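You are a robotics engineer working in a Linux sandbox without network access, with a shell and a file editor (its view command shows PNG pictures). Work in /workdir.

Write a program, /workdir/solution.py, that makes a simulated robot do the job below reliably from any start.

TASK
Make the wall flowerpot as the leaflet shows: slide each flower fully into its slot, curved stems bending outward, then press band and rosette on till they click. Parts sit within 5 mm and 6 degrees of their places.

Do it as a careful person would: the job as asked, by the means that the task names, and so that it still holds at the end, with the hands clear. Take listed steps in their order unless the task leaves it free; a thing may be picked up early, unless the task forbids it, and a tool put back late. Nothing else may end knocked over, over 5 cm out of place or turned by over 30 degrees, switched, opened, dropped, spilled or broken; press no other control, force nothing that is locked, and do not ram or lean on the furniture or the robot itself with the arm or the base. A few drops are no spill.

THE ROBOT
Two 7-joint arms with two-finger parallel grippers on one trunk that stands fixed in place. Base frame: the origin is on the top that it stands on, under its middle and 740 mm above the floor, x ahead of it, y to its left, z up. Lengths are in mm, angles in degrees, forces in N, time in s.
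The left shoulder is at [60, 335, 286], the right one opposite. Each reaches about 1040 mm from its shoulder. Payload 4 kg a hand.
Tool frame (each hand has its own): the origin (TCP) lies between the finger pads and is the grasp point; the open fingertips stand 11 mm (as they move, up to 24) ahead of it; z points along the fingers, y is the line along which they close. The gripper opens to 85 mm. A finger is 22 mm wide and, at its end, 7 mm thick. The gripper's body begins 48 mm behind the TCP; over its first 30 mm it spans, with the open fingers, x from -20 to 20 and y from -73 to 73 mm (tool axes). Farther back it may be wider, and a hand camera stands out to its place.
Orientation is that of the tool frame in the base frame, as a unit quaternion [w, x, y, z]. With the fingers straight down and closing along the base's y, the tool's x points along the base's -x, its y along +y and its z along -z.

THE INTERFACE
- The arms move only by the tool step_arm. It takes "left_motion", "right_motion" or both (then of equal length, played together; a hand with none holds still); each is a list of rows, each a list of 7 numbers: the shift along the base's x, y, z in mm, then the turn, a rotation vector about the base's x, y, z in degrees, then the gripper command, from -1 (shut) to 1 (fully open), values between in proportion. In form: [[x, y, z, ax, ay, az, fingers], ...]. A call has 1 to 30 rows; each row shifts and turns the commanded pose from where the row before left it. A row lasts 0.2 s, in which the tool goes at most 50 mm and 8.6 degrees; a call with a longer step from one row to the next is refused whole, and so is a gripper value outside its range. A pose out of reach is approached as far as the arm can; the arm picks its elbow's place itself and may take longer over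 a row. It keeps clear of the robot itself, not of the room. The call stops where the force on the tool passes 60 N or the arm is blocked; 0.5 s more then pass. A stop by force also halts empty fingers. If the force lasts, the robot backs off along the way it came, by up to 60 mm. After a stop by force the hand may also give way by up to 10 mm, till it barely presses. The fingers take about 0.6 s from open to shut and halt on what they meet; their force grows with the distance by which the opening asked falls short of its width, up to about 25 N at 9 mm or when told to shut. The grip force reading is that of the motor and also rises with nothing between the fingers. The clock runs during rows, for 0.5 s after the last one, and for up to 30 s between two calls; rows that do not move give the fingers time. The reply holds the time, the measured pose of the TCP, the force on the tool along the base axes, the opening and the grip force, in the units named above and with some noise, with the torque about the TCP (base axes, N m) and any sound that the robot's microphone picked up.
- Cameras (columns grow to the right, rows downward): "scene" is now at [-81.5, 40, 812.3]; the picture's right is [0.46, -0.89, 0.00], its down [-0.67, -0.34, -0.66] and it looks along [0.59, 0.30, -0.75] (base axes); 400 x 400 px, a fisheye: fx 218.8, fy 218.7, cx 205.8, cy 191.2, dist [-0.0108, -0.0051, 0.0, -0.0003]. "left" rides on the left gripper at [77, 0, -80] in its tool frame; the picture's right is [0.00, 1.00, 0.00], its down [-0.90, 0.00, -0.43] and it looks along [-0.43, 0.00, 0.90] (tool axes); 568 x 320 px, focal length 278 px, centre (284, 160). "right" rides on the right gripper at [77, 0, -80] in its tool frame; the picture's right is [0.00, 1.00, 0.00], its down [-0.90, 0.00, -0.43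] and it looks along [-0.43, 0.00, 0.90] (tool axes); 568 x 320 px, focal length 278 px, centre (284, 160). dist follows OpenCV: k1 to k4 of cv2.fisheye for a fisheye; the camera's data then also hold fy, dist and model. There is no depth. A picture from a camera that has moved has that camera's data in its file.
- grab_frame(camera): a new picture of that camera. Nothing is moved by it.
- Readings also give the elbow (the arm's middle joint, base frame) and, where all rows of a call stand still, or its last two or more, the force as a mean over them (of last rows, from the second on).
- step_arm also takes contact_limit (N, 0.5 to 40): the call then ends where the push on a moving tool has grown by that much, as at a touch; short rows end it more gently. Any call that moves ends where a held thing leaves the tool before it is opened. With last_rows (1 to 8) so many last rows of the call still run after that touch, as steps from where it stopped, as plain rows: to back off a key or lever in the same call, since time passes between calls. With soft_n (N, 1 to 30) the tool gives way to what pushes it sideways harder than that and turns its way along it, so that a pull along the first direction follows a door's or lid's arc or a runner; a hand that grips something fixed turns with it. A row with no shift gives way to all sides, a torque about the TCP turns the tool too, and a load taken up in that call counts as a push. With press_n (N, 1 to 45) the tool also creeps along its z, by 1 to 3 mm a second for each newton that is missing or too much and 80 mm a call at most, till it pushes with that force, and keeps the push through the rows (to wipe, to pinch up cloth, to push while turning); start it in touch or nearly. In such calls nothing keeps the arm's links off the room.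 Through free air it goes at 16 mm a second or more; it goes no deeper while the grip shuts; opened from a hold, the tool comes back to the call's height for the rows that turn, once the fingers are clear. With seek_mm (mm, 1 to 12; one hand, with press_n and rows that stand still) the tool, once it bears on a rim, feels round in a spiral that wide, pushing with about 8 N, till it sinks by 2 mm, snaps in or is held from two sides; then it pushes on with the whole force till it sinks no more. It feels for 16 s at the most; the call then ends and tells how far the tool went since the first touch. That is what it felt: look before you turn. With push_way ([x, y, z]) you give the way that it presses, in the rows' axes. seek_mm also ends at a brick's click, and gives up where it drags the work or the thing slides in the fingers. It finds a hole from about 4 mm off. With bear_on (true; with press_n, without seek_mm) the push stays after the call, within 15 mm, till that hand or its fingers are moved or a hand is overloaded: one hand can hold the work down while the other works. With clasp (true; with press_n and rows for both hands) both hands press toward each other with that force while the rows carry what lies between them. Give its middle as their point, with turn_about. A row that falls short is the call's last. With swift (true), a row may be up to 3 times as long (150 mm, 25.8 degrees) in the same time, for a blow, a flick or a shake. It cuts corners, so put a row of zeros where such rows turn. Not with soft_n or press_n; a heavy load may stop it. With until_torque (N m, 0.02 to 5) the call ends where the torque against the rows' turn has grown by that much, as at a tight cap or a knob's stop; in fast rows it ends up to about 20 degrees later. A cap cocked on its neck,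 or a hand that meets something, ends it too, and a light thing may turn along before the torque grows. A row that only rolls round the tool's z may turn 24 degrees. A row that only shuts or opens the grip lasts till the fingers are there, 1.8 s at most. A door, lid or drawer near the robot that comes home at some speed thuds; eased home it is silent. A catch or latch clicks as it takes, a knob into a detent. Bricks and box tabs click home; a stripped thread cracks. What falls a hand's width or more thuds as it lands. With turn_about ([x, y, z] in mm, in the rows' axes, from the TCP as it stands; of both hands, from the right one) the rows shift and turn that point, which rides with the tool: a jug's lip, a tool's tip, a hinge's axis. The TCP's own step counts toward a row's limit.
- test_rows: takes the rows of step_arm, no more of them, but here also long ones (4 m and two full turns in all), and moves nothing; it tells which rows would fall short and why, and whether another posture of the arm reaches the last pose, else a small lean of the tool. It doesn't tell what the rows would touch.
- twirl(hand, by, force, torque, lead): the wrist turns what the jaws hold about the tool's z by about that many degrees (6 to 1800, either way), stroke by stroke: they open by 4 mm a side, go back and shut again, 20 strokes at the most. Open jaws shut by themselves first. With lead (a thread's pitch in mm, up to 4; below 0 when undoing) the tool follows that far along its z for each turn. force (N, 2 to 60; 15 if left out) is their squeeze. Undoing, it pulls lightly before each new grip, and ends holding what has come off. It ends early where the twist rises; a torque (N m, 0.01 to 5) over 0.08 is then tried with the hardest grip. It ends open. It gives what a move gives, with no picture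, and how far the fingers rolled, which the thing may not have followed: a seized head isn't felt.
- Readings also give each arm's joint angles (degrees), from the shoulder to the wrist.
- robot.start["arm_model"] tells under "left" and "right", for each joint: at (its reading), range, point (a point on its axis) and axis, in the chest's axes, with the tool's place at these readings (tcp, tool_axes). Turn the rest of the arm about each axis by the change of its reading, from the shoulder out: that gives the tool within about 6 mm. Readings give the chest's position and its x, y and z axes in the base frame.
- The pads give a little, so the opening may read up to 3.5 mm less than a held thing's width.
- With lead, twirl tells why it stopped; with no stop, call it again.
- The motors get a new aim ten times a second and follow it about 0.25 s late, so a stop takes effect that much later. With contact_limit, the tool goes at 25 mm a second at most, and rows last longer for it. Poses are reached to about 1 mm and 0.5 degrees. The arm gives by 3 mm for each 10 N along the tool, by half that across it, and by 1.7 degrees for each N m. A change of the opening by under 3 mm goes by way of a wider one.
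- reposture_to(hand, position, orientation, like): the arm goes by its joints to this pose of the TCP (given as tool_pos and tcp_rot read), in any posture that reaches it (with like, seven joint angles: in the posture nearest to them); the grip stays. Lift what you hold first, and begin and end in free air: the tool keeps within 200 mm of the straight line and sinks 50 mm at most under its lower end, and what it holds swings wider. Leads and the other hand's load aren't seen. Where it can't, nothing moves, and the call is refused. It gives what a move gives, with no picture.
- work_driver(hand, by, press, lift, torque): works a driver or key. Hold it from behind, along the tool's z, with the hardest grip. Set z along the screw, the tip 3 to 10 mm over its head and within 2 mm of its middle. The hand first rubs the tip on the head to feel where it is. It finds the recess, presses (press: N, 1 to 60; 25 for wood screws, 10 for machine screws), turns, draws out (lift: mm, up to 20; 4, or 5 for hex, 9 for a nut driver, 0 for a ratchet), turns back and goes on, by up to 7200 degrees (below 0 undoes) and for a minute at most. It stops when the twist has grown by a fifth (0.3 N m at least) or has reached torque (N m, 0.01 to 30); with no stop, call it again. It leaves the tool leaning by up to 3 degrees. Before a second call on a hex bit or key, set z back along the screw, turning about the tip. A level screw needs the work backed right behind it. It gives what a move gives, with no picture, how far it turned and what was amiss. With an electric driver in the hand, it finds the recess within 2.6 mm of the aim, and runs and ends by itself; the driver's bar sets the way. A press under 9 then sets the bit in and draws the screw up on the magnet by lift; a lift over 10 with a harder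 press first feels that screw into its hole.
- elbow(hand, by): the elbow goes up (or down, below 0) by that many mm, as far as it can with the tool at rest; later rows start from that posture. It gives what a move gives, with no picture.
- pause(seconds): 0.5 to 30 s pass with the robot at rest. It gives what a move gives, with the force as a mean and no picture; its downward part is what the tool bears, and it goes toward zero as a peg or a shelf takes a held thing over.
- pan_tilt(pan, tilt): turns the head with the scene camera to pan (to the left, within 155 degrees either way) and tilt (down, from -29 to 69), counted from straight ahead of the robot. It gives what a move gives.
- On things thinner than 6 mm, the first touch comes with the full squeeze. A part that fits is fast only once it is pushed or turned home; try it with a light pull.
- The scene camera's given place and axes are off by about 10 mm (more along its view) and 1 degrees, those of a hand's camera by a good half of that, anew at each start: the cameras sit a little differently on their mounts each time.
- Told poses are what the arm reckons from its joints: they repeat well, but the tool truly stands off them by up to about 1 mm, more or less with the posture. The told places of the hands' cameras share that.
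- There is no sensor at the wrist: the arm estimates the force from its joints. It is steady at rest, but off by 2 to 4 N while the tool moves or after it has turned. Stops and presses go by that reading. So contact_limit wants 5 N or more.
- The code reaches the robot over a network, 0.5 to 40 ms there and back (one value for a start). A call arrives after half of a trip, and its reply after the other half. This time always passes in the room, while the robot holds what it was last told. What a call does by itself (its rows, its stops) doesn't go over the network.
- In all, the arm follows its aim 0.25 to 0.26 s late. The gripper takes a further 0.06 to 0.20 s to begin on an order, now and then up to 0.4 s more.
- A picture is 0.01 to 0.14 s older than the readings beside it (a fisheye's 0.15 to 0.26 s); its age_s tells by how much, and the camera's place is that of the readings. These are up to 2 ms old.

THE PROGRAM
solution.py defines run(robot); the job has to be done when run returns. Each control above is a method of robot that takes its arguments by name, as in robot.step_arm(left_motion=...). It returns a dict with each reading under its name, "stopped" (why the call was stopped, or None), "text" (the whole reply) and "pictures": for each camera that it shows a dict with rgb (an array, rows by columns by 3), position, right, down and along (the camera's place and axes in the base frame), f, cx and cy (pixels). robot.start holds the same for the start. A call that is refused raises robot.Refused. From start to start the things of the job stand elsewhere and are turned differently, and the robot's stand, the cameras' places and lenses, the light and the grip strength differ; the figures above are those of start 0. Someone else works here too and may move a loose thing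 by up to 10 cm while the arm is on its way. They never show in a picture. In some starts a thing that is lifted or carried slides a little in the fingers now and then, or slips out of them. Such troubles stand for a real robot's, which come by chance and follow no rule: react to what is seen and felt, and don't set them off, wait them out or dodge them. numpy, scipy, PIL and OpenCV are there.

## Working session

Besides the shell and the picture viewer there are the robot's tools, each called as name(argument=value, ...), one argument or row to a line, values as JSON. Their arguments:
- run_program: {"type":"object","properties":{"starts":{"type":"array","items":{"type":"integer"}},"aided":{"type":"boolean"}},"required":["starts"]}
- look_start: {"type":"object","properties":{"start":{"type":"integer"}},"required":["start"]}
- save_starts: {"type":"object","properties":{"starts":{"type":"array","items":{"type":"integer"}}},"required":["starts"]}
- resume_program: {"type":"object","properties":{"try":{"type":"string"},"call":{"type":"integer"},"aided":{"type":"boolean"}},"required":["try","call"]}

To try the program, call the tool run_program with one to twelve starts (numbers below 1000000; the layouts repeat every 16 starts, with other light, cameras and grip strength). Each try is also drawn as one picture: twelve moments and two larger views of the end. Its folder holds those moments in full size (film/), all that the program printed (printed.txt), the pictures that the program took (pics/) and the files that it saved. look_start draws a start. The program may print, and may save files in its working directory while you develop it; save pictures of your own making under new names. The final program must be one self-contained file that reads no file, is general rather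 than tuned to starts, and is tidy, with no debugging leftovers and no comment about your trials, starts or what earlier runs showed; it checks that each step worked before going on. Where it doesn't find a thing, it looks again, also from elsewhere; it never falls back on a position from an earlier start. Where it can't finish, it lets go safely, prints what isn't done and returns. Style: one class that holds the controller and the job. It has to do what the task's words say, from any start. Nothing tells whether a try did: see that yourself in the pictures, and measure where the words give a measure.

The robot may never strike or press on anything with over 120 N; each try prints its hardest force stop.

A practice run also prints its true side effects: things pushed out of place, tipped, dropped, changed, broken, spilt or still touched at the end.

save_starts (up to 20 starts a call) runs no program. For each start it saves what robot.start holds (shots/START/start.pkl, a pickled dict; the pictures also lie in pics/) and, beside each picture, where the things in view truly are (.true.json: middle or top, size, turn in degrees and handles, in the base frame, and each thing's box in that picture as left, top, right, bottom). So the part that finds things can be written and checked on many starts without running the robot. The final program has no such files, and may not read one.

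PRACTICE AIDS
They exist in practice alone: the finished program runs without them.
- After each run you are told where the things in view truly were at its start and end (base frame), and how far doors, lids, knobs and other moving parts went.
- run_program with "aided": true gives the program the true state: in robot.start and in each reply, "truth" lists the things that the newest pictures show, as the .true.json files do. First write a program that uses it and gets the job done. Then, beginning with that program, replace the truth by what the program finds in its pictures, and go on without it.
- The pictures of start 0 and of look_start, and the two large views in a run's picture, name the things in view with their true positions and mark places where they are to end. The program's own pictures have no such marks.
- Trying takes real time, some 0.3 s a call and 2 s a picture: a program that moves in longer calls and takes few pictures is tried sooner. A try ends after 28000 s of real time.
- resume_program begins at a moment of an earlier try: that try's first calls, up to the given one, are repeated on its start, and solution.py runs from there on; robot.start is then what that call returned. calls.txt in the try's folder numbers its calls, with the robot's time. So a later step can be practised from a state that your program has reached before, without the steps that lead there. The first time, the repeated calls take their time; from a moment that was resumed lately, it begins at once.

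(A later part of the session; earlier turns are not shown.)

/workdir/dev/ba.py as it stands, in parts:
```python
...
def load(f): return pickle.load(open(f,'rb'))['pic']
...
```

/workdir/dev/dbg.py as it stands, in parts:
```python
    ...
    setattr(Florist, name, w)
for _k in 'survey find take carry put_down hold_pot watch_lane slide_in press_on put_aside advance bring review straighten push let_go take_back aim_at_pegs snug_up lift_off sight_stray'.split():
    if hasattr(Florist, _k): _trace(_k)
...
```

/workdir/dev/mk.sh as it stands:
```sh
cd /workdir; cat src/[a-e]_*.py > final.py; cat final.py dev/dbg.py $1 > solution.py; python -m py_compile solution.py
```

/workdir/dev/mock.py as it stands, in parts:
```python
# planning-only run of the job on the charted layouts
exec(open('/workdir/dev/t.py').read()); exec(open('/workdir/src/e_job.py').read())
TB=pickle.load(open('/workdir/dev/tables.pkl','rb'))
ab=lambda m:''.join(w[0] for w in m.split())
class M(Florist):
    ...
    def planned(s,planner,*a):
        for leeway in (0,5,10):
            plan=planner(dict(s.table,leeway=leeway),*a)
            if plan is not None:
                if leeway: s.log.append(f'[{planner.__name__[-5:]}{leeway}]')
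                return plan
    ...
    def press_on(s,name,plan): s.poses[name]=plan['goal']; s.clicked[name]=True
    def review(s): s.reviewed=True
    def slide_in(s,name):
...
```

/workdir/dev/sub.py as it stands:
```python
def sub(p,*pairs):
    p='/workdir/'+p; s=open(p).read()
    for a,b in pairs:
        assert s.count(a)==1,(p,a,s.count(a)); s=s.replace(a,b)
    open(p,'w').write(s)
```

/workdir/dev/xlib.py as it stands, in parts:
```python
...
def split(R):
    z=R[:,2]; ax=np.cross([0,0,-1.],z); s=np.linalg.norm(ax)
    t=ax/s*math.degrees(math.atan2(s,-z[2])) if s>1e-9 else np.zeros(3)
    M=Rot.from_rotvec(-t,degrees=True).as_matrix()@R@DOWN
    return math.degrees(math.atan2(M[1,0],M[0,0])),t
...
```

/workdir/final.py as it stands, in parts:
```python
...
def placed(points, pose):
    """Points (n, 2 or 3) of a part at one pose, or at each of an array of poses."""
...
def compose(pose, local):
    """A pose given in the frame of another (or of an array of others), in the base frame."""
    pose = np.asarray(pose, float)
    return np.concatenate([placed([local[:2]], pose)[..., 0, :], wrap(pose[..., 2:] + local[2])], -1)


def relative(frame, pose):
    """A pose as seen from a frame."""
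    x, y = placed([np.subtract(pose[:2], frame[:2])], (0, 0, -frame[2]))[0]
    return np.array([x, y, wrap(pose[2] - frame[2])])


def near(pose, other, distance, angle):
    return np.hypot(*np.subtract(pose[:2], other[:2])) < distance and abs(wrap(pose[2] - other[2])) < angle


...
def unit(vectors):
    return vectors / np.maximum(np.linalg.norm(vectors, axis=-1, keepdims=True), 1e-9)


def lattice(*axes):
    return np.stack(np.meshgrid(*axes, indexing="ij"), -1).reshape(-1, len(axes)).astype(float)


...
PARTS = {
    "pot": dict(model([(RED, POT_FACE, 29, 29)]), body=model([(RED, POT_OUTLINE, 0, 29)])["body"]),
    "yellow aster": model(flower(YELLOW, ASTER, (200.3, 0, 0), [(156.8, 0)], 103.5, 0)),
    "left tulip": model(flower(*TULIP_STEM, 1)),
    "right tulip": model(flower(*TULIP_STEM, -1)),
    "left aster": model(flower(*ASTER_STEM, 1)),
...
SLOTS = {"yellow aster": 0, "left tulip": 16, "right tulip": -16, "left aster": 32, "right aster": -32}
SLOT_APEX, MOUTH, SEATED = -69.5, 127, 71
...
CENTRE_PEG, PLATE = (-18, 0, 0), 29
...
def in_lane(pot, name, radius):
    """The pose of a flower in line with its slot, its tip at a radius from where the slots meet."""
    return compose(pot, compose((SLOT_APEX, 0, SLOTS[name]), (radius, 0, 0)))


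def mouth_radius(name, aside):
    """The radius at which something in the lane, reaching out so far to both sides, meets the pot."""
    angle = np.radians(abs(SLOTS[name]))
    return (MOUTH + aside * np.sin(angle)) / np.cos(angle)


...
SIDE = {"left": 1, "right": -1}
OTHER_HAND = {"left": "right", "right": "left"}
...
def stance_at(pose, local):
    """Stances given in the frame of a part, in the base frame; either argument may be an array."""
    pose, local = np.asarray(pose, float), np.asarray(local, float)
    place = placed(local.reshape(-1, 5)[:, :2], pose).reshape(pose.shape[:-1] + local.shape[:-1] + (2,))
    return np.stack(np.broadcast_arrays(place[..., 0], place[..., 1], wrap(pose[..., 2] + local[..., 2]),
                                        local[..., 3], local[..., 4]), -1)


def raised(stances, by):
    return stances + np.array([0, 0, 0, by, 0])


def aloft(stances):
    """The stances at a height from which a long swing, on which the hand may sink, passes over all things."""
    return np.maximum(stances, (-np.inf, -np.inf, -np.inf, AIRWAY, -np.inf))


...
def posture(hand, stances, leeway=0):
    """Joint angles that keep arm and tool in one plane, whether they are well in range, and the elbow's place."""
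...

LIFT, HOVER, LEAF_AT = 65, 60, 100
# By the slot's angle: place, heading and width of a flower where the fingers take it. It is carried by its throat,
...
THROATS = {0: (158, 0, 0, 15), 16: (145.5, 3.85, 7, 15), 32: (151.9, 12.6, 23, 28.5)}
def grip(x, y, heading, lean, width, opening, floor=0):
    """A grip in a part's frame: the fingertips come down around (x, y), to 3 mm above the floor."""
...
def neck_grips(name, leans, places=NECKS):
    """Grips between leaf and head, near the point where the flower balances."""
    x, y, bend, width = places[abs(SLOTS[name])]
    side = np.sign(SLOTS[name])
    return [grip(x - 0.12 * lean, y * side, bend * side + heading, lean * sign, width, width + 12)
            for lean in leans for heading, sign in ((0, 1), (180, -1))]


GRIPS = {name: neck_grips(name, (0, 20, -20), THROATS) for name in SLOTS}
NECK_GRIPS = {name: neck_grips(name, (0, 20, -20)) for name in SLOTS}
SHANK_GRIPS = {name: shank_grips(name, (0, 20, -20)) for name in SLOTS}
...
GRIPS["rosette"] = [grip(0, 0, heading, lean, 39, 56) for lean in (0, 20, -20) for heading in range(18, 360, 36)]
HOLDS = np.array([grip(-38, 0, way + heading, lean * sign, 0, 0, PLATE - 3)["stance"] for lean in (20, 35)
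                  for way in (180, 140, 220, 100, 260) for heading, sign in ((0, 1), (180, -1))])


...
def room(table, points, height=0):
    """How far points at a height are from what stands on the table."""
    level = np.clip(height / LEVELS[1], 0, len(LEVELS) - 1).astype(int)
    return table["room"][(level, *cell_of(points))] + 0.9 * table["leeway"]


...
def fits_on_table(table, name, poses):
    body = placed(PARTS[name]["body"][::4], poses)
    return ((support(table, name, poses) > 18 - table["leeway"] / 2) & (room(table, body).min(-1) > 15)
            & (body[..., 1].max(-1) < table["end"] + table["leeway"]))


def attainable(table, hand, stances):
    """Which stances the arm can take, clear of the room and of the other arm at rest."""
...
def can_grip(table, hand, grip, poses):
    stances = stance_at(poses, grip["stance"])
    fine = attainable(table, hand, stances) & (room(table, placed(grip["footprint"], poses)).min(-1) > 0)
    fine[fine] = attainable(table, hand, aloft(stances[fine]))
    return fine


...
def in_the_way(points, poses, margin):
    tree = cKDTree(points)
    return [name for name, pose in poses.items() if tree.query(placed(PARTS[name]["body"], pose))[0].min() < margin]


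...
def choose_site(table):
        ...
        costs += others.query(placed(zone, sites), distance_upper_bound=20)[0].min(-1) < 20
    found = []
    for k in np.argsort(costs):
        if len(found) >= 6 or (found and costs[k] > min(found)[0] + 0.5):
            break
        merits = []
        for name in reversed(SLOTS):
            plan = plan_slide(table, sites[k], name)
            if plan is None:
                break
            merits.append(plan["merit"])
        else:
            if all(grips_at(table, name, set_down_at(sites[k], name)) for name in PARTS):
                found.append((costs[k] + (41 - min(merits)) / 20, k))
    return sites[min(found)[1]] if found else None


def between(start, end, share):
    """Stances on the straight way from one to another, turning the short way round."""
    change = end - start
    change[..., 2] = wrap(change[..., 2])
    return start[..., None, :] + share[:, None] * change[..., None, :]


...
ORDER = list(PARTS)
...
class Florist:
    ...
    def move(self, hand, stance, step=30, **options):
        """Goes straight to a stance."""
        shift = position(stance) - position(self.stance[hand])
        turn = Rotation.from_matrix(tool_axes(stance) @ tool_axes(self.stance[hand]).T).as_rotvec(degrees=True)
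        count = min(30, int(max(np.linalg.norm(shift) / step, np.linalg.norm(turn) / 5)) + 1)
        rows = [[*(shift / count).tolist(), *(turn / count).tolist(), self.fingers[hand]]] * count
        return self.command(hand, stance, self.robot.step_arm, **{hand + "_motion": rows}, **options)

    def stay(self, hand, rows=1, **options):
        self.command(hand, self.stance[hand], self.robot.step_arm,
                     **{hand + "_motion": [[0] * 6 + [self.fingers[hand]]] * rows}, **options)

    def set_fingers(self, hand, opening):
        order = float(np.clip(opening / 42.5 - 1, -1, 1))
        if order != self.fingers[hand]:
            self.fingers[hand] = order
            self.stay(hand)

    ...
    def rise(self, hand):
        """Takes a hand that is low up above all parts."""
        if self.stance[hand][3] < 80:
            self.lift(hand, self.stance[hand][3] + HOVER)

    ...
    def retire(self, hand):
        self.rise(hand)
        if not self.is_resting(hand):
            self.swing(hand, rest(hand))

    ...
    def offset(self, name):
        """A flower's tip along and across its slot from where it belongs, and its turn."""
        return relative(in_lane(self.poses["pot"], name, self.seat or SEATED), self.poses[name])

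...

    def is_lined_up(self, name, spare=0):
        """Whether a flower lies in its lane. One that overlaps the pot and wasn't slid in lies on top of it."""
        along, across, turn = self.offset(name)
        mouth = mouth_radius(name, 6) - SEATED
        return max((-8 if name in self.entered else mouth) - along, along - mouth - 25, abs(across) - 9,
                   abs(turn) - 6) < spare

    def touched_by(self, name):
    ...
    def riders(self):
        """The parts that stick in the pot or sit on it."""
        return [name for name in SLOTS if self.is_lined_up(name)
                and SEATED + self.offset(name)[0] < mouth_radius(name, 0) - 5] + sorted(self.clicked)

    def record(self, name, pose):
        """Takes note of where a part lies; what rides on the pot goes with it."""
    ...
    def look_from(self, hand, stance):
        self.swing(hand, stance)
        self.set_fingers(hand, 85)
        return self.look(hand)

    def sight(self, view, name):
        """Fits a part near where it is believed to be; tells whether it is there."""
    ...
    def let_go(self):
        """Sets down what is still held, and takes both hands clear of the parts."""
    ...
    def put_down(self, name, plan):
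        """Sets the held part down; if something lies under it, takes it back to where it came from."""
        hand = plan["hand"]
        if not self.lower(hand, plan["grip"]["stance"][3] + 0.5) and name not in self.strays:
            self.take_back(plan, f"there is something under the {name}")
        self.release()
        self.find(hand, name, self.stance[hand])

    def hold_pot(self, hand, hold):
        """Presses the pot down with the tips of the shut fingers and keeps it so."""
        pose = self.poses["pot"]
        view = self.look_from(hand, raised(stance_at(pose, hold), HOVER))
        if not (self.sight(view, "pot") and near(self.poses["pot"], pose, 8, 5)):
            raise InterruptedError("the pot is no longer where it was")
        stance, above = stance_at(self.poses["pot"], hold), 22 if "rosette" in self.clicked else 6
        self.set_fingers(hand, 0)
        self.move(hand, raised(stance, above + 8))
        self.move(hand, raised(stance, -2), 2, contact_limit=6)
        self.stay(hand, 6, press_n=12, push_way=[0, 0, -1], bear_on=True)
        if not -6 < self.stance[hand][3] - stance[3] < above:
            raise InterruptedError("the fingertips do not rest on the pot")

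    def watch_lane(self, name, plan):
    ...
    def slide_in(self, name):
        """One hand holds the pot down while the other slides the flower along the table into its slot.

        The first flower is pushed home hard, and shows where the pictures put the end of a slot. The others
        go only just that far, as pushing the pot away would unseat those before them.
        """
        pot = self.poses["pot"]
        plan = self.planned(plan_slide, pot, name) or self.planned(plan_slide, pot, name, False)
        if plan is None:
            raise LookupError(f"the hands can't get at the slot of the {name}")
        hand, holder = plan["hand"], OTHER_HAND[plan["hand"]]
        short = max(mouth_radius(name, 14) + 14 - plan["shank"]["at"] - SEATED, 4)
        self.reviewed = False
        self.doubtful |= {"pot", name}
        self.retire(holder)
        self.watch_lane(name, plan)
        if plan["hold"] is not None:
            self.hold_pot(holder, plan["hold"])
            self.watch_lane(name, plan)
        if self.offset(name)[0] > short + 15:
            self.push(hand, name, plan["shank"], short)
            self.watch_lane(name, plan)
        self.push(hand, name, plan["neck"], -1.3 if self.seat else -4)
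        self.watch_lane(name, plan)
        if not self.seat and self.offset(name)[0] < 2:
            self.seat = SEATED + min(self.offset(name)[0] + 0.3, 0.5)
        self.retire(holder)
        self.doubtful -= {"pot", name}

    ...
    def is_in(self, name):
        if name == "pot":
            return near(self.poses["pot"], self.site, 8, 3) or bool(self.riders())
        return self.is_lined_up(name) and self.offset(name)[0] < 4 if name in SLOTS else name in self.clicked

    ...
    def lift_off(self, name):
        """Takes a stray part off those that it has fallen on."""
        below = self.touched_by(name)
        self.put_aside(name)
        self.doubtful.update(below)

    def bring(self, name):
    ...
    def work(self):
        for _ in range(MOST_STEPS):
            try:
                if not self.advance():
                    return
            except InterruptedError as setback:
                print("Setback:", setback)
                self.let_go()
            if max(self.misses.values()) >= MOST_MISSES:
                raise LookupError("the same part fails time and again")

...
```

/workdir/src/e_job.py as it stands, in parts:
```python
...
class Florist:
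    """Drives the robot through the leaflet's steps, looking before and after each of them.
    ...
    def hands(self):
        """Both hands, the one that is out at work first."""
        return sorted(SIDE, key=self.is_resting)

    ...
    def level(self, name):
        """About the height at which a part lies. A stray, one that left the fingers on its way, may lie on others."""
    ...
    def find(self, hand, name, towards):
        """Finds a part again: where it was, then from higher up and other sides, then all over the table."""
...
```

```bash
cd /workdir && nproc && cat > dev/mc.py <<'EOF'
# planning-only runs with one part displaced at random: mc.py seed0 count [layouts]
exec(open('/workdir/dev/mock.py').read().split("if __name__")[0])
SITES='/tmp/sites.pkl'
class D(M):
    def disturb(s,name):
        s.count+=1
        if s.count!=s.when: return False
        loose=[n for n in PARTS if n not in s.riders() and not (n=='pot' and s.riders())]
        if name not in loose or s.rng.random()<.25: name=loose[s.rng.integers(len(loose))]
        mid=PARTS[name]['body'].mean(0); c=compose(s.poses[name],(*mid,0))
        for _ in range(50):
            a=s.rng.uniform(0,2*np.pi); d=s.rng.uniform(40,100)
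            p=compose(c+(d*np.cos(a),d*np.sin(a),s.rng.uniform(-10,10)),(*-mid,0)); body=placed(PARTS[name]['body'],p)
            if body[:,0].max()<s.table['edge']+10 and body[:,1].max()<s.table['end']+40 and room(s.table,body).min()>3 and not in_the_way(body,{n:q for n,q in s.poses.items() if n!=name},8):
                s.poses[name]=p; s.log.append(f'<<{ab(name)} {p.round()}>>'); s.moved=name; return True
        return False
    def carry(s,name,plan): return not s.disturb(name) and M.carry(s,name,plan)
    def slide_in(s,name):
        if not s.disturb('pot'):
            p=s.planned(plan_slide,s.poses['pot'],name) or s.planned(plan_slide,s.poses['pot'],name,False)
            if p is None: raise LookupError('slot')
            s.log.append('()' if p['hold'] is not None else '(free)'); s.entered.add(name); s.poses[name]=in_lane(s.poses['pot'],name,SEATED)
def trial(seed,sites):
    n=seed%16; m=D(*TB[n]); m.site=sites[n]; m.rng=np.random.default_rng(seed); m.when=m.rng.integers(1,7); m.count=0; m.moved=None; t=time.time()
    try: m.work(); ok=all(m.is_in(k) for k in ORDER)
    except LookupError as e: m.log.append('FAIL '+str(e)); ok=False
    if not ok and 'FAIL' not in m.log[-1]: m.log=m.log[:20]+['FAIL loop']
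    return m,time.time()-t
if __name__=='__main__':
    if sys.argv[1]=='sites':
        pickle.dump({n:M(*TB[n]).planned(choose_site) for n in TB},open(SITES,'wb')); sys.exit()
    sites=pickle.load(open(SITES,'rb'))
    for seed in (range(*map(int,sys.argv[2:])) if sys.argv[1]=='r' else map(int,sys.argv[1:])):
        m,t=trial(seed,sites); print(seed,seed%16,'%.0fs'%t,*m.log,flush=True)
EOF
export OMP_NUM_THREADS=1 OPENBLAS_NUM_THREADS=1; python dev/mc.py sites; N=$(nproc); for k in $(seq 0 $((N-1))); do timeout 450 python dev/mc.py r $k 320 $N > /tmp/mc_$k.txt 2>&1 & done; wait; cat /tmp/mc_*.txt | wc -l; grep -h FAIL /tmp/mc_*.txt | sort -k2,2n | cut -c1-220
```

```text
2
145
1 1 1s p/l12 P:la/l <<ya [ 351. 1025.  173.]>> FAIL there is no way to move the yellow aster
66 2 2s P:r/l-20 p/r ya/l-20 () lt/l <<r [-10.  76.  45.]>> () rt/l20 () la/l-20 () ra/r () b/l20 FAIL there is no way to move the rosette
53 5 2s P:la/l p/l12 P:rt/l ya/l <<p [131. 483. 109.]>> FAIL there is no way to move the pot
73 9 2s P:r/l p/l12 P:la/l ya/l <<p [142. 487.  65.]>> FAIL there is no way to move the pot
125 13 1s p/l12 P:la/l <<ya [ 409. 1045. -180.]>> FAIL there is no way to move the yellow aster
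110 14 2s p/l-12 P:rt/l [s_for10] [carry10] ya/l20 <<p [173. 432.  62.]>> FAIL there is no way to move the pot
14 14 1s <<p [160. 471.   8.]>> FAIL there is no way to move the pot
```

```bash
cd /workdir && cat > /tmp/ed.py <<'EOF'
exec(open('/workdir/dev/sub.py').read())
sub('src/d_plan.py',
('''GRIPS = {name: neck_grips(name, (0, 20, -20), THROATS) for name in SLOTS}
''','''def touches(x, y, top, headings_and_leans):
    """Stances in a part's frame in which the tips of the shut fingers bear on its top around (x, y)."""
    return np.array([grip(x, y, heading, lean, 0, 0, top - 3)["stance"] for heading, lean in headings_and_leans])


GRIPS = {name: neck_grips(name, (0, 20, -20), THROATS) for name in SLOTS}
'''),
('''HOLDS = np.array([grip(-38, 0, way + heading, lean * sign, 0, 0, PLATE - 3)["stance"] for lean in (20, 35)
                  for way in (180, 140, 220, 100, 260) for heading, sign in ((0, 1), (180, -1))])
''','''HOLDS = touches(-38, 0, PLATE, [(way + heading, lean * sign) for lean in (20, 35) for way in (180, 140, 220, 100, 260)
                                for heading, sign in ((0, 1), (180, -1))])
DRAGS = {name: touches(*((18, 0) if name == "pot" else part["anchor"]), part["top"],
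                       [(heading, lean) for lean in (0, 20, -20, 35, 45) for heading in range(0, 360, 15)])
         for name, part in PARTS.items()}
'''),
)
open('/workdir/src/d_plan.py','a').write('''

def plan_drag(table, name):
    """How to draw a part along the table to where more grips reach it, by fingertips pressed on it, or None."""
    pose, body = table["poses"][name], PARTS[name]["body"][::2]
    others = cKDTree(np.vstack([placed(PARTS[n]["body"], p) for n, p in table["poses"].items() if n != name]))
    ways = between(pose, pose + lattice(np.arange(-120, 121, 15), np.arange(-120, 121, 15), [0]), np.linspace(0, 1, 9))
    slack = np.minimum(others.query(placed(body, ways))[0], room(table, placed(body, ways))).min(-1)
    ways = ways[(slack >= np.minimum(12, slack[:, :1] - 1)).all(-1) & fits_on_table(table, name, ways[:, -1])]
    ends = np.vstack([pose, ways[:, -1]])
    reach = np.sum([can_grip(table, hand, grip, ends) for grip in GRIPS[name] for hand in SIDE], 0)
    gains = reach[1:] - reach[0]
    for k in np.argsort(np.hypot(*(ends[1:] - pose)[:, :2].T) - 240 * gains / gains.max(initial=1))[:40]:
        for hand in SIDE if gains[k] > 0 else ():
            stances = np.array([stance_at(place, DRAGS[name]) for place in ways[k, ::4]])
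            fine = (attainable(table, hand, np.vstack([stances, aloft(stances[::2])])).all(0)
                    & (np.ptp(posture(hand, stances)[0][..., 6], axis=0) < 90))
            if fine.any():
                return {"hand": hand, "hold": DRAGS[name][fine.argmax()], "goal": ways[k, -1]}
    return None
''')
sub('src/e_job.py',
('''    def is_lined_up(self, name, spare=0):
        """Whether a flower lies in its lane. One that overlaps the pot and wasn't slid in lies on top of it."""
        along, across, turn = self.offset(name)
        mouth = mouth_radius(name, 6) - SEATED
        return max((-8 if name in self.entered else mouth) - along, along - mouth - 25, abs(across) - 9,
                   abs(turn) - 6) < spare
''','''    def sticks_in_pot(self, name):
        """Whether a flower has its tip in its slot. One that overlaps the pot and wasn't slid in lies on top of it."""
        along, across, turn = self.offset(name)
        return (name in self.entered and -30 < along < mouth_radius(name, 0) - SEATED - 5
                and abs(across) < 25 and abs(turn) < 15)

    def is_lined_up(self, name, spare=0):
        """Whether a flower sticks in its slot or lies before it in its lane."""
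        along, across, turn = self.offset(name)
        gap = SEATED + along - mouth_radius(name, 6)
        return self.sticks_in_pot(name) or max(-gap - 10 * (name in self.entered), gap - 25, abs(across) - 9,
                                               abs(turn) - 6) < spare
'''),
('''        return [name for name in SLOTS if self.is_lined_up(name)
                and SEATED + self.offset(name)[0] < mouth_radius(name, 0) - 5] + sorted(self.clicked)
''','''        return list(filter(self.sticks_in_pot, SLOTS)) + sorted(self.clicked)
'''),
('''    def hold_pot(self, hand, hold):
        """Presses the pot down with the tips of the shut fingers and keeps it so."""
        pose = self.poses["pot"]
        view = self.look_from(hand, raised(stance_at(pose, hold), HOVER))
        if not (self.sight(view, "pot") and near(self.poses["pot"], pose, 8, 5)):
            raise InterruptedError("the pot is no longer where it was")
        stance, above = stance_at(self.poses["pot"], hold), 22 if "rosette" in self.clicked else 6
        self.set_fingers(hand, 0)
        self.move(hand, raised(stance, above + 8))
        self.move(hand, raised(stance, -2), 2, contact_limit=6)
        self.stay(hand, 6, press_n=12, push_way=[0, 0, -1], bear_on=True)
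        if not -6 < self.stance[hand][3] - stance[3] < above:
            raise InterruptedError("the fingertips do not rest on the pot")
''','''    def hold_down(self, hand, name, hold, force):
        """Presses a part down with the tips of the shut fingers and keeps it so."""
        pose = self.poses[name]
        view = self.look_from(hand, raised(stance_at(pose, hold), HOVER))
        if not (self.sight(view, name) and near(self.poses[name], pose, 8, 5)):
            raise InterruptedError(f"the {name} is no longer where it was")
        stance, above = stance_at(self.poses[name], hold), 22 if "rosette" in self.clicked else 6
        self.set_fingers(hand, 0)
        self.move(hand, raised(stance, above + 8))
        self.move(hand, raised(stance, -2), 2, contact_limit=6)
        self.stay(hand, 6, press_n=force, push_way=[0, 0, -1], bear_on=True)
        if not -6 < self.stance[hand][3] - stance[3] < above:
            raise InterruptedError(f"the fingertips do not rest on the {name}")

    def drag(self, name):
        """Draws a part that no grip can take anywhere a little way along the table."""
        plan = self.planned(plan_drag, name)
        if plan is None:
            raise LookupError(f"there is no way to move the {name}")
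        hand = plan["hand"]
        self.misses[name] += 1
        self.doubtful.add(name)
        self.retire(OTHER_HAND[hand])
        self.hold_down(hand, name, plan["hold"], 6)
        shift = (plan["goal"] - self.poses[name])[:2]
        self.move(hand, self.stance[hand] + (*shift, 0, 0, 0), 6, press_n=6, push_way=[0, 0, -1])
        self.rise(hand)
        self.record(name, plan["goal"])
'''),
('''            self.hold_pot(holder, plan["hold"])
''','''            self.hold_down(holder, "pot", plan["hold"], 12)
'''),
('''        if plan is None:
            raise LookupError(f"there is no way to move the {name}")
        if self.carry(name, plan):
            self.put_down(name, plan)

    def lift_off''','''        if plan is None:
            self.drag(name)
        elif self.carry(name, plan):
            self.put_down(name, plan)

    def lift_off'''),
('''        self.doubtful.update(below)
''','''        self.doubtful.update(below, ["pot"])
'''),
('''                print("Setback:", setback)
                self.let_go()
''','''                print("Setback:", setback)
                self.let_go()
                self.doubtful.add("pot")
'''),
)
sub('dev/dbg.py',("put_down hold_pot","put_down hold_down drag"))
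sub('dev/mock.py',("    def review(s)","""    def drag(s,name):
        p=s.planned(plan_drag,name)
        if p is None: raise LookupError('there is no way to move the '+name)
        s.misses[name]+=1; s.log.append('DRAG:%s/%s%d%s'%(ab(name),p['hand'][0],p['hold'][4],(p['goal']-s.poses[name])[:2])); s.record(name,p['goal'])
    def review(s)"""))
EOF
python /tmp/ed.py && sh dev/mk.sh && awk 'length>120' final.py; python dev/mc.py 1 66 53 73 125 110 14 | cut -c1-250
```

```text
1 1 2s p/l12 P:la/l <<ya [ 351. 1025.  173.]>> DRAG:ya/l-20[ 90. -90.] ya/l () lt/l-20 () rt/l () la/l () P:ra/r-20 ra/l20 () b/l-20 r/l
66 2 3s P:r/l-20 p/r ya/l-20 () lt/l <<r [-10.  76.  45.]>> () rt/l20 () la/l-20 () ra/r () b/l20 [_drag5] DRAG:r/r45[120.  15.] r/r
53 5 6s P:la/l p/l12 P:rt/l ya/l <<p [131. 483. 109.]>> DRAG:p/l20[120.  60.] p/l12 () lt/l-20 () rt/l () la/l () P:ra/r ra/l20 () P:b/l b/l r/l20
73 9 3s P:r/l p/l12 P:la/l ya/l <<p [142. 487.  65.]>> DRAG:p/l20[105. -15.] p/l-12 () lt/l-20 () rt/l () la/l () ra/l20 () P:b/r b/l20 r/l20
125 13 2s p/l12 P:la/l <<ya [ 409. 1045. -180.]>> DRAG:ya/l20[-15. -75.] ya/l () lt/l-20 () rt/l () la/l () [s_for5] ra/l-20 () b/l r/l20
110 14 4s p/l-12 P:rt/l [s_for10] [carry10] ya/l20 <<p [173. 432.  62.]>> DRAG:p/l20[ 90. -30.] p/l-12 () P:lt/r lt/l-20 () P:la/l rt/l () la/l () ra/l-20 () b/l20 r/l20
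14 14 4s <<p [160. 471.   8.]>> DRAG:p/l20[60. 75.] p/l12 P:rt/l [s_for10] [carry10] ya/l20 () P:lt/r lt/l-20 () P:la/l rt/l () la/l () ra/l-20 () b/l20 r/l20
```

```bash
cd /workdir && cat > /tmp/ed.py <<'EOF'
exec(open('/workdir/dev/sub.py').read())
sub('src/d_plan.py',
('''    ways = ways[(slack >= np.minimum(12, slack[:, :1] - 1)).all(-1) & fits_on_table(table, name, ways[:, -1])]
''','''    ways = ways[(slack >= np.minimum(12, slack[:, :1] - 1)).all(-1) & (slack[:, -1] > 12)
                & fits_on_table(table, name, ways[:, -1])]
'''))
sub('src/e_job.py',
('''        pose = self.poses[name]
        view = self.look_from(hand, raised(stance_at(pose, hold), HOVER))
''','''        pose, hold = self.poses[name], raised(hold, self.level(name))
        view = self.look_from(hand, raised(stance_at(pose, hold), HOVER))
'''))
EOF
python /tmp/ed.py
python - <<'EOF'
s=open('/workdir/src/d_plan.py').read()
f=s[s.index('def plan_drag'):].replace('gains = reach[1:] - reach[0]','gains = np.hypot(*(ends[1:] - pose)[:, :2].T)')
open('/workdir/dev/e30.py','w').write('\n\n'+f+'''
def _work(self):
    ALL = dict(DRAGS)
    for name, lean in (("pot", 20), ("yellow aster", -20), ("left aster", 35), ("right tulip", 45), ("band", 20), ("rosette", 45), ("pot", 45), ("left tulip", 0), ("rosette", 0), ("band", 45)):
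        DRAGS[name] = ALL[name][ALL[name][:, 4] == lean]
        try:
            before = self.poses[name].copy(); self.drag(name); goal = self.poses[name].copy()
            self.find(self.hands()[0], name, self.stance[self.hands()[0]])
            print(name, lean, 'asked', (goal - before).round(), 'got', (self.poses[name] - before).round())
        except (InterruptedError, LookupError) as e:
            print(name, lean, repr(e)); self.let_go()
Florist.work = _work
''')
EOF
sh dev/mk.sh dev/e30.py
```

```text
(no output)
```

run_program(
  starts=[2,5],
  aided=true,
)

```text
start 2: the program ran to its end; ended at 362 s after 131 calls; force stops 0; side effects: none; picture: runs/051_start2/film.png
truly, at the start (base frame, mm): slotted flowerpot middle [347.0, 164.0, 19.0], turned 81.0 degrees; aster stem middle [322.0, 332.0, 11.0], turned 85.0 degrees; tulip stem middle [301.0, -102.0, 11.0], turned 89.0 degrees; aster stem middle [201.0, 546.0, 11.0], turned 99.0 degrees; tulip stem middle [278.0, 445.0, 11.0], turned 85.0 degrees; aster stem middle [246.0, -9.0, 11.0], turned 98.0 degrees; scalloped rim band middle [287.0, -286.0, 6.0], turned 72.0 degrees; foam rosette middle [195.0, 150.0, 8.0], turned -37.0 degrees
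truly, at the end (base frame, mm): slotted flowerpot middle [221.0, 22.0, 19.0], turned 81.0 degrees; aster stem middle [219.0, 228.0, 11.0], turned 87.0 degrees; tulip stem middle [303.0, -99.0, 11.0], turned 100.0 degrees; aster stem middle [154.0, 531.0, 11.0], turned 98.0 degrees; tulip stem middle [383.0, 337.0, 11.0], turned 83.0 degrees; aster stem middle [198.0, -59.0, 11.0], turned 107.0 degrees; scalloped rim band middle [283.0, -291.0, 6.0], turned 72.0 degrees; foam rosette middle [182.0, 163.0, 8.0], turned -75.0 degrees; folded white t-shirt middle [301.0, -525.0, 30.0], turned 91.0 degrees; folded blue t-shirt middle [306.0, -519.0, 10.0], turned 89.0 degrees
pot 20 asked [-60. -75.  -0.] got [-128. -143.    0.]
yellow aster -20 asked [-120.  -15.    0.] got [-46. -17.  -1.]
left aster 35 asked [-120. -120.   -0.] got [-104.  -96.    2.]
right tulip 45 asked [ 120. -120.    0.] got [ 103. -112.   -2.]
band 20 asked [-120. -105.    0.] got [-50. -52.  -1.]
rosette 45 InterruptedError('the rosette is no longer where it was')
pot 45 InterruptedError('the left hand did not get to its place')
left tulip 0 InterruptedError('the left tulip is no longer where it was')
rosette 0 asked [120.  60.   0.] got [17. 19. -1.]
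band 45 asked [120. 120.   0.] got [47. 48.  1.]
Not done: yellow aster, left tulip, right tulip, left aster, right aster, band, rosette

start 5: the program ran to its end; ended at 388 s after 145 calls; force stops 0; side effects: none; picture: runs/051_start5/film.png
truly, at the start (base frame, mm): slotted flowerpot middle [267.0, 480.0, 19.0], turned -176.0 degrees; aster stem middle [177.0, 629.0, 11.0], turned 77.0 degrees; tulip stem middle [162.0, 111.0, 11.0], turned 93.0 degrees; aster stem middle [155.0, 872.0, 11.0], turned 88.0 degrees; tulip stem middle [239.0, 751.0, 11.0], turned 101.0 degrees; aster stem middle [137.0, 223.0, 11.0], turned 88.0 degrees; scalloped rim band middle [159.0, -45.0, 6.0], turned 146.0 degrees; foam rosette middle [307.0, 353.0, 8.0], turned -146.0 degrees; folded white t-shirt middle [251.0, -275.0, 30.0], turned 91.0 degrees; folded blue t-shirt middle [256.0, -269.0, 10.0], turned 89.0 degrees
truly, at the end (base frame, mm): slotted flowerpot middle [263.0, 421.0, 19.0], turned -168.0 degrees; aster stem middle [119.0, 640.0, 11.0], turned 76.0 degrees; tulip stem middle [250.0, 96.0, 11.0], turned 94.0 degrees; aster stem middle [51.0, 798.0, 11.0], turned 87.0 degrees; tulip stem middle [338.0, 703.0, 11.0], turned 103.0 degrees; aster stem middle [137.0, 223.0, 11.0], turned 88.0 degrees; scalloped rim band middle [168.0, -44.0, 6.0], turned 147.0 degrees; foam rosette middle [230.0, 268.0, 8.0], turned -157.0 degrees
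pot 20 asked [-120.   60.    0.] got [-114.   62.   -8.]
yellow aster -20 asked [-120.  -90.    0.] got [-104.  -76.   -1.]
left aster 35 asked [-120.   45.    0.] got [-57.  10.  -0.]
right tulip 45 asked [120. -60.   0.] got [ 99. -42.   2.]
band 20 asked [120.  90.   0.] got [49. 34.  1.]
rosette 45 asked [-120. -120.   -0.] got [-92. -82.  -6.]
pot 45 asked [ 120. -120.    0.] got [ 111. -121.   16.]
left tulip 0 asked [120. -30.   0.] got [ 86. -11.   2.]
rosette 0 asked [ 120. -105.    0.] got [15. -1. -5.]
band 45 asked [-120. -120.    0.] got [ -3. -57.  -0.]
Not done: yellow aster, left tulip, right tulip, left aster, right aster, band, rosette
```

```bash
cd /workdir && for s in 2 5; do awk '/> drag/{c++} c>=1' runs/051_start$s/log.txt | grep -v "pic " | grep -E "> drag|press_n|contact_limit|STOP|REFUSED|fit|Error" | sed -E 's/^ +//; s/score.*moved/moved/; s/STOP the force.*/STOP/' | cut -c1-150 | head -70; echo; done
```

```text
> drag pot
fit pot {pose=[348.6 162.7 171.4] moved [-0.3 0.4 -0.0] lift 0.00
. 37 step l 143.30 [323.2, 161.8, 55.4] F [0.8, 1.2, -0.4] op 0.00 contact_limit=6 STOP
. 38 step l 145.00 [323.2, 161.9, 55.3] F [0.7, 2.6, 5.7] op 0.00 press_n=6
. 39 step l 148.70 [262.6, 87.7, 55.3] F [2.8, 2.9, 9.4] op 0.00 press_n=6
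fit pot {pose=[270.1 70.9 168.3] moved [15.5 19.8 -3.2] lift 0.00
fit pot {pose=[220.6 20.3 171.6] moved [-0.0 0.0 -0.0] lift 0.00
> drag yellow aster
fit yellow aster {pose=[328.6 566.2 -170.9] moved [-1.5 -0.7 0.1] lift 0.00
. 49 step l 165.60 [122.2, 537.2, 47.3] F [1.2, 1.8, 4.0] op 0.00 contact_limit=6
. 50 step l 167.30 [122.2, 537.2, 47.3] F [0.4, 1.4, 6.7] op 0.00 press_n=6
. 51 step l 172.00 [0.6, 520.9, 45.1] F [0.6, 2.1, -0.2] op 0.00 press_n=6 {'heard': 'thud'}
fit yellow aster {pose=[205.6 536.4 -177.2] moved [3.8 13.5 -6.2] lift 0.00
fit yellow aster {pose=[281.0 548.7 -171.9] moved [0.0 -0.0 0.0] lift 0.00
> drag left aster
fit left aster {pose=[432.6 351.6 175.2] moved [0.7 -3.8 0.3] lift 0.00
. 62 step r 190.50 [252.6, 329.4, 47.2] F [0.4, 0.8, 1.5] op 0.00 contact_limit=6
. 63 step r 192.20 [252.8, 329.9, 47.2] F [-0.2, -1.4, 7.0] op 0.00 press_n=6
. 64 step r 198.50 [135.1, 206.7, 47.1] F [3.8, 2.9, 4.1] op 0.00 press_n=6
fit left aster {pose=[328.5 251.4 177.2] moved [-13.5 -24.9 2.2] lift 0.00
> drag right tulip
fit right tulip {pose=[399.6 414.1 175.0] moved [0.3 0.2 -0.1] lift 0.00
. 75 step l 222.70 [199.1, 437.9, 45.1] F [1.1, -2.1, 0.0] op 0.00 contact_limit=6
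. 76 step l 224.40 [199.1, 437.9, 45.0] F [2.0, -0.9, 5.9] op 0.00 press_n=6
. 77 step l 230.70 [318.0, 319.3, 45.4] F [-0.3, -0.7, 5.7] op 0.00 press_n=6
fit right tulip {pose=[503.3 302.3 173.2] moved [17.2 -6.5 -1.9] lift 0.00
> drag band
fit band {pose=[284.8 -286.6 161.9] moved [-0.7 -2.5 0.1] lift 0.00
. 87 step l 253.30 [294.6, -282.9, 39.3] F [0.5, -3.0, 2.3] op 0.00 contact_limit=6 STOP
. 88 step l 255.00 [294.6, -282.9, 39.3] F [-0.7, -1.7, 6.6] op 0.00 press_n=6
. 89 step l 260.90 [175.1, -391.0, 27.7] F [1.7, -0.7, 6.9] op 0.00 press_n=6
fit band {pose=[163.4 -393.7 161.8] moved [0.0 0.0 0.0] lift 0.00
fit band {pose=[233.7 -340.8 161.2] moved [-0.0 0.0 -0.0] lift 0.00
> drag rosette
fit rosette {pose=[163.5 146.2 15.7] moved [-0.6 -0.5 8.9] lift 0.00
> drag pot
REFUSED reposture_to [196.01256425557028, 7.165132409870015, 150.0] it found no way there; nothing moved
> drag left tulip
fit left tulip {pose=[420.5 -59.8 -169.7] moved [5.3 -27.5 11.3] lift 0.00
> drag rosette
fit rosette {pose=[159.8 146.2 15.9] moved [-3.6 1.0 0.2] lift 0.00
. 110 step r 310.60 [159.5, 146.0, 39.8] F [-0.5, -0.2, 2.3] op 0.00 contact_limit=6 STOP
. 111 step r 312.40 [159.5, 146.0, 39.8] F [-0.9, -1.7, 5.9] op 0.00 press_n=6
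. 112 step r 317.50 [281.3, 207.2, 23.9] F [-6.1, -3.7, 5.3] op 0.00 press_n=6
fit rosette {pose=[283.5 206.2 15.7] moved [0.0 0.0 0.0] lift 0.00
fit rosette {pose=[180.2 164.8 14.3] moved [-0.2 -0.0 0.4] lift 0.00
> drag band
fit band {pose=[232.9 -341.2 161.3] moved [0.6 0.7 0.1] lift 0.00
. 123 step l 342.40 [252.3, -335.4, 38.1] F [0.8, -1.8, 3.0] op 0.00 contact_limit=6 STOP
. 124 step l 344.10 [252.3, -335.3, 38.1] F [1.4, -1.3, 5.0] op 0.00 press_n=6
. 125 step l 350.40 [371.9, -215.0, 25.6] F [-2.8, -0.7, 7.3] op 0.00 press_n=6
fit band {pose=[353.7 -220.8 161.2] moved [0.0 0.0 0.0] lift 0.00
fit band {pose=[280.7 -292.3 162.0] moved [0.0 0.0 -0.0] lift 0.00

> drag pot
fit pot {pose=[266.8 478.9 -86.3] moved [0.8 0.7 0.0] lift 0.00
. 29 step l 107.80 [276.1, 459.0, 55.2] F [-1.8, 0.7, 4.3] op 0.00 contact_limit=6
. 30 step l 109.50 [276.1, 459.0, 55.2] F [-2.1, -0.4, 6.6] op 0.00 press_n=6
. 31 step l 114.60 [157.9, 519.1, 55.0] F [1.5, -0.5, 6.6] op 0.00 press_n=6
fit pot {pose=[152.0 541.5 -94.5] moved [-1.4 6.0 -8.1] lift 0.00
> drag yellow aster
fit yellow aster {pose=[281.8 867.1 178.0] moved [-0.6 -0.4 0.1] lift 0.00
. 41 step l 136.10 [74.8, 874.6, 47.1] F [-1.8, 1.9, 0.1] op 0.00 contact_limit=6
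. 42 step l 137.80 [74.8, 874.5, 47.1] F [-2.0, 0.0, 5.3] op 0.00 press_n=6
. 43 step l 143.60 [-44.0, 784.5, 47.0] F [1.8, 2.7, 4.9] op 0.00 press_n=6
fit yellow aster {pose=[177.4 790.4 176.8] moved [-15.7 -14.2 -1.1] lift 0.00
> drag left aster
fit left aster {pose=[286.9 630.1 166.6] moved [0.4 -0.2 0.0] lift 0.00
. 53 step l 165.30 [117.9, 642.8, 46.9] F [0.8, 0.2, 4.9] op 0.00 contact_limit=6
. 54 step l 167.00 [117.9, 642.8, 46.9] F [0.8, 0.5, 5.2] op 0.00 press_n=6
. 55 step l 171.90 [-1.0, 686.5, 45.0] F [0.5, 1.0, 0.8] op 0.00 press_n=6 {'heard': 'thud'}
fit left aster {pose=[181.9 651.9 167.6] moved [-19.6 18.9 1.0] lift 0.00
fit left aster {pose=[229.9 639.6 166.1] moved [-0.0 0.0 -0.0] lift 0.00
> drag right tulip
fit right tulip {pose=[362.7 753.5 -169.5] moved [0.1 0.6 -0.3] lift 0.00
. 64 step l 186.20 [157.6, 718.0, 45.5] F [0.0, 0.8, 2.6] op 0.00 contact_limit=6
. 65 step l 188.00 [157.6, 718.0, 45.5] F [0.5, 0.0, 5.0] op 0.00 press_n=6
. 66 step l 193.10 [275.8, 658.3, 45.8] F [-1.6, 1.0, 7.6] op 0.00 press_n=6
fit right tulip {pose=[461.5 711.7 -167.1] moved [17.5 -21.2 2.1] lift 0.00
> drag band
fit band {pose=[158.5 -47.6 -124.0] moved [-0.7 0.5 -0.0] lift 0.00
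. 76 step l 211.00 [156.1, -51.5, 38.1] F [-0.7, -0.4, 4.9] op 0.00 contact_limit=6
. 77 step l 212.70 [156.1, -51.5, 38.1] F [0.2, -0.3, 4.8] op 0.00 press_n=6
. 78 step l 218.20 [275.4, 36.9, 26.1] F [-4.7, -2.2, 4.9] op 0.00 press_n=6
fit band {pose=[277.7 42.1 -123.9] moved [0.0 0.0 0.0] lift 0.00
fit band {pose=[207.1 -13.9 -123.1] moved [0.0 -0.0 0.0] lift 0.00
> drag rosette
fit rosette {pose=[307.9 352.1 15.9] moved [0.0 0.4 0.7] lift 0.00
. 88 step l 242.10 [322.4, 360.8, 35.6] F [1.2, -0.1, 3.5] op 0.00 contact_limit=6
. 89 step l 243.80 [322.5, 360.8, 35.5] F [0.8, 0.4, 6.6] op 0.00 press_n=6
. 90 step l 250.10 [203.5, 238.8, 30.7] F [1.1, 0.5, -0.8] op 0.00 press_n=6
fit rosette {pose=[201.0 250.2 13.1] moved [17.4 14.5 -2.0] lift 0.00
fit rosette {pose=[215.7 269.5 9.5] moved [0.0 -0.0 0.0] lift 0.00
> drag pot
fit pot {pose=[152.0 541.4 -94.4] moved [0.1 0.0 0.1] lift 0.00
. 100 step l 274.80 [164.8, 514.1, 53.7] F [-1.1, 0.4, -0.1] op 0.00 contact_limit=6 STOP
. 101 step l 276.60 [164.7, 514.0, 53.5] F [0.1, 0.3, 8.1] op 0.00 press_n=6
. 102 step l 282.90 [282.9, 395.2, 53.5] F [-2.7, 1.0, 5.9] op 0.00 press_n=6
fit pot {pose=[263.4 420.1 -78.3] moved [2.1 -8.4 16.2] lift 0.00
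> drag left tulip
fit left tulip {pose=[282.7 137.0 -177.0] moved [1.6 -1.5 0.3] lift 0.00
. 113 step r 308.80 [71.5, 108.5, 44.8] F [1.7, 0.6, 1.4] op 0.00 contact_limit=6
. 114 step r 310.60 [71.5, 108.5, 44.8] F [2.3, -0.5, 4.2] op 0.00 press_n=6
. 115 step r 315.30 [192.2, 77.0, 44.9] F [-1.9, 2.0, 5.8] op 0.00 press_n=6
fit left tulip {pose=[369.9 124.5 -175.5] moved [33.5 -20.6 1.7] lift 0.00
> drag rosette
fit rosette {pose=[216.6 269.9 10.1] moved [0.9 0.2 0.6] lift 0.00
. 125 step r 335.60 [216.3, 270.0, 39.9] F [-1.6, 0.4, 0.8] op 0.00 contact_limit=6 STOP
. 126 step r 337.20 [216.2, 271.0, 40.0] F [-1.7, -1.6, 6.3] op 0.00 press_n=6
. 127 step r 343.20 [333.5, 167.0, 24.0] F [-5.7, 3.9, 5.7] op 0.00 press_n=6
fit rosette {pose=[335.7 164.5 9.5] moved [0.0 0.0 0.0] lift 0.00
fit rosette {pose=[231.0 268.2 4.9] moved [0.0 0.0 0.0] lift 0.00
> drag band
fit band {pose=[206.2 -13.9 -123.1] moved [0.5 -0.7 -0.0] lift 0.00
. 138 step l 368.80 [224.7, -16.2, 36.5] F [1.9, 1.4, 4.8] op 0.00 contact_limit=6
. 139 step l 370.50 [224.7, -16.2, 36.5] F [2.1, 0.4, 5.0] op 0.00 press_n=6
. 140 step l 376.80 [106.7, -134.9, 24.5] F [4.0, 2.2, 5.2] op 0.00 press_n=6
fit band {pose=[87.1 -133.9 -123.1] moved [0.0 0.0 0.0] lift 0.00
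fit band {pose=[204.6 -71.1 -123.1] moved [0.0 0.0 -0.0] lift 0.00
```

```bash
cd /workdir && cat > /tmp/ed.py <<'EOF'
exec(open('/workdir/dev/sub.py').read())
s=open('/workdir/src/d_plan.py').read()
s=s[:s.index('def plan_drag')]+'''def plan_drag(table, name):
    """How to draw a part along the table toward where more grips reach it, by fingertips pressed on it, or None.

    The fingertips creep ahead on the part, so a stroke is short and begins behind its middle.
    """
    pose, body = table["poses"][name], PARTS[name]["body"][::2]
    others = cKDTree(np.vstack([placed(PARTS[n]["body"], p) for n, p in table["poses"].items() if n != name]))
    ways = between(pose, pose + lattice(np.arange(-120, 121, 15), np.arange(-120, 121, 15), [0]), np.linspace(0, 1, 9))
    slack = np.minimum(others.query(placed(body, ways))[0], room(table, placed(body, ways))).min(-1)
    ends = ways[(slack >= np.minimum(12, slack[:, :1] - 1)).all(-1) & (slack[:, -1] > 12), -1]
    ends = np.vstack([pose, ends[fits_on_table(table, name, ends)]])
    reach = np.sum([can_grip(table, hand, grip, ends) for grip in GRIPS[name] for hand in SIDE], 0)
    order = np.argsort(np.hypot(*(ends - pose)[:, :2].T) - 240 * reach / max(reach.max(), 1))
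    for end, hand in product(ends[order[reach[order] > reach[0]][:20]], SIDE):
        goal = pose + STROKE * unit(end - pose)
        holds = DRAGS[name] - np.r_[0.2 * relative(pose, goal), 0, 0]
        stances = np.array([stance_at(pose, holds), stance_at(goal, holds)])
        fine = (attainable(table, hand, np.vstack([stances, aloft(stances)])).all(0)
                & (np.ptp(posture(hand, stances)[0][..., 6], axis=0) < 90))
        if fine.any():
            return {"hand": hand, "hold": holds[fine.argmax()], "goal": goal}
    return None
'''
open('/workdir/src/d_plan.py','w').write(s)
sub('src/d_plan.py',
('''def touches(x, y, top, headings_and_leans):
    """Stances in a part's frame in which the tips of the shut fingers bear on its top around (x, y)."""
    return np.array([grip(x, y, heading, lean, 0, 0, top - 3)["stance"] for heading, lean in headings_and_leans])
''','''def touch(name, heading, lean):
    """The stance in a part's frame in which the lower edge of the shut fingertips bears on the middle of its top."""
    middle = (18, 0) if name == "pot" else PARTS[name]["anchor"]
    tips = placed([(-11 * np.sign(lean) * np.cos(np.radians(lean)), 0)], (*middle, heading))[0]
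    return grip(*tips, heading, lean, 0, 0, PARTS[name]["top"] - 3)["stance"]
'''),
('''HOLDS = touches(-38, 0, PLATE, [(way + heading, lean * sign) for lean in (20, 35) for way in (180, 140, 220, 100, 260)
                                for heading, sign in ((0, 1), (180, -1))])
DRAGS = {name: touches(*((18, 0) if name == "pot" else part["anchor"]), part["top"],
                       [(heading, lean) for lean in (0, 20, -20, 35, 45) for heading in range(0, 360, 15)])
         for name, part in PARTS.items()}
''','''HOLDS = np.array([grip(-38, 0, way + heading, lean * sign, 0, 0, PLATE - 3)["stance"] for lean in (20, 35)
                  for way in (180, 140, 220, 100, 260) for heading, sign in ((0, 1), (180, -1))])
DRAGS = {name: np.array([touch(name, heading, lean) for lean in (20, -20, 35, 45) for heading in range(0, 360, 15)])
         for name in PARTS}
'''),
('LIFT, HOVER, LEAF_AT = 65, 60, 100','LIFT, HOVER, LEAF_AT, STROKE = 65, 60, 100, 35'),
)
EOF
python /tmp/ed.py
python - <<'EOF'
s=open('/workdir/src/d_plan.py').read()
f=s[s.index('def plan_drag'):].replace('    order = np.argsort','    reach = np.hypot(*(ends - pose)[:, :2].T)\n    order = np.argsort')
t=open('/workdir/dev/e30.py').read(); t=t[t.index('def _work'):].replace('("left tulip", 0), ("rosette", 0)','("left tulip", 20), ("rosette", 20)')
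open('/workdir/dev/e30.py','w').write('\n\n'+f+'\n'+t)
EOF
sh dev/mk.sh dev/e30.py; awk 'length>120' final.py; python dev/mc.py 1 66 53 73 125 110 14 | cut -c1-250
```

```text
1 1 2s p/l12 P:la/l <<ya [ 351. 1025.  173.]>> DRAG:ya/l-20[ 24.75 -24.75] [s_for10] ya/l () lt/l-20 () rt/l () la/l () P:ra/r-20 ra/l20 () b/l-20 r/l
66 2 3s P:r/l-20 p/r ya/l-20 () lt/l <<r [-10.  76.  45.]>> () rt/l20 () la/l-20 () ra/r () b/l20 FAIL there is no way to move the rosette
53 5 6s P:la/l p/l12 P:rt/l ya/l <<p [131. 483. 109.]>> DRAG:p/l20[31.3  15.65] p/l-12 () lt/l-20 () rt/l () la/l () P:ra/r ra/l20 () P:b/l b/l r/l20
73 9 3s P:r/l p/l12 P:la/l ya/l <<p [142. 487.  65.]>> DRAG:p/l20[34.65 -4.95] [s_for10] p/l-12 () lt/l-20 () rt/l () la/l () ra/l20 () P:b/r b/l20 r/l20
125 13 2s p/l12 P:la/l <<ya [ 409. 1045. -180.]>> DRAG:ya/l20[ -6.86 -34.32] ya/l-20 () lt/l-20 () rt/l () la/l () [s_for5] ra/l-20 () b/l r/l20
110 14 4s p/l-12 P:rt/l [s_for10] [carry10] ya/l20 <<p [173. 432.  62.]>> DRAG:p/l20[ 33.2  -11.07] P:p/r12 p/l12 () P:lt/r lt/l-20 () P:la/l rt/l () la/l () ra/l-20 () b/l20 r/l20
14 14 4s <<p [160. 471.   8.]>> DRAG:p/l20[21.86 27.33] P:p/l-12 p/l-12 P:rt/l [s_for10] [carry10] ya/l20 () P:lt/r lt/l-20 () P:la/l rt/l () la/l () ra/l-20 () b/l20 r/l20
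```

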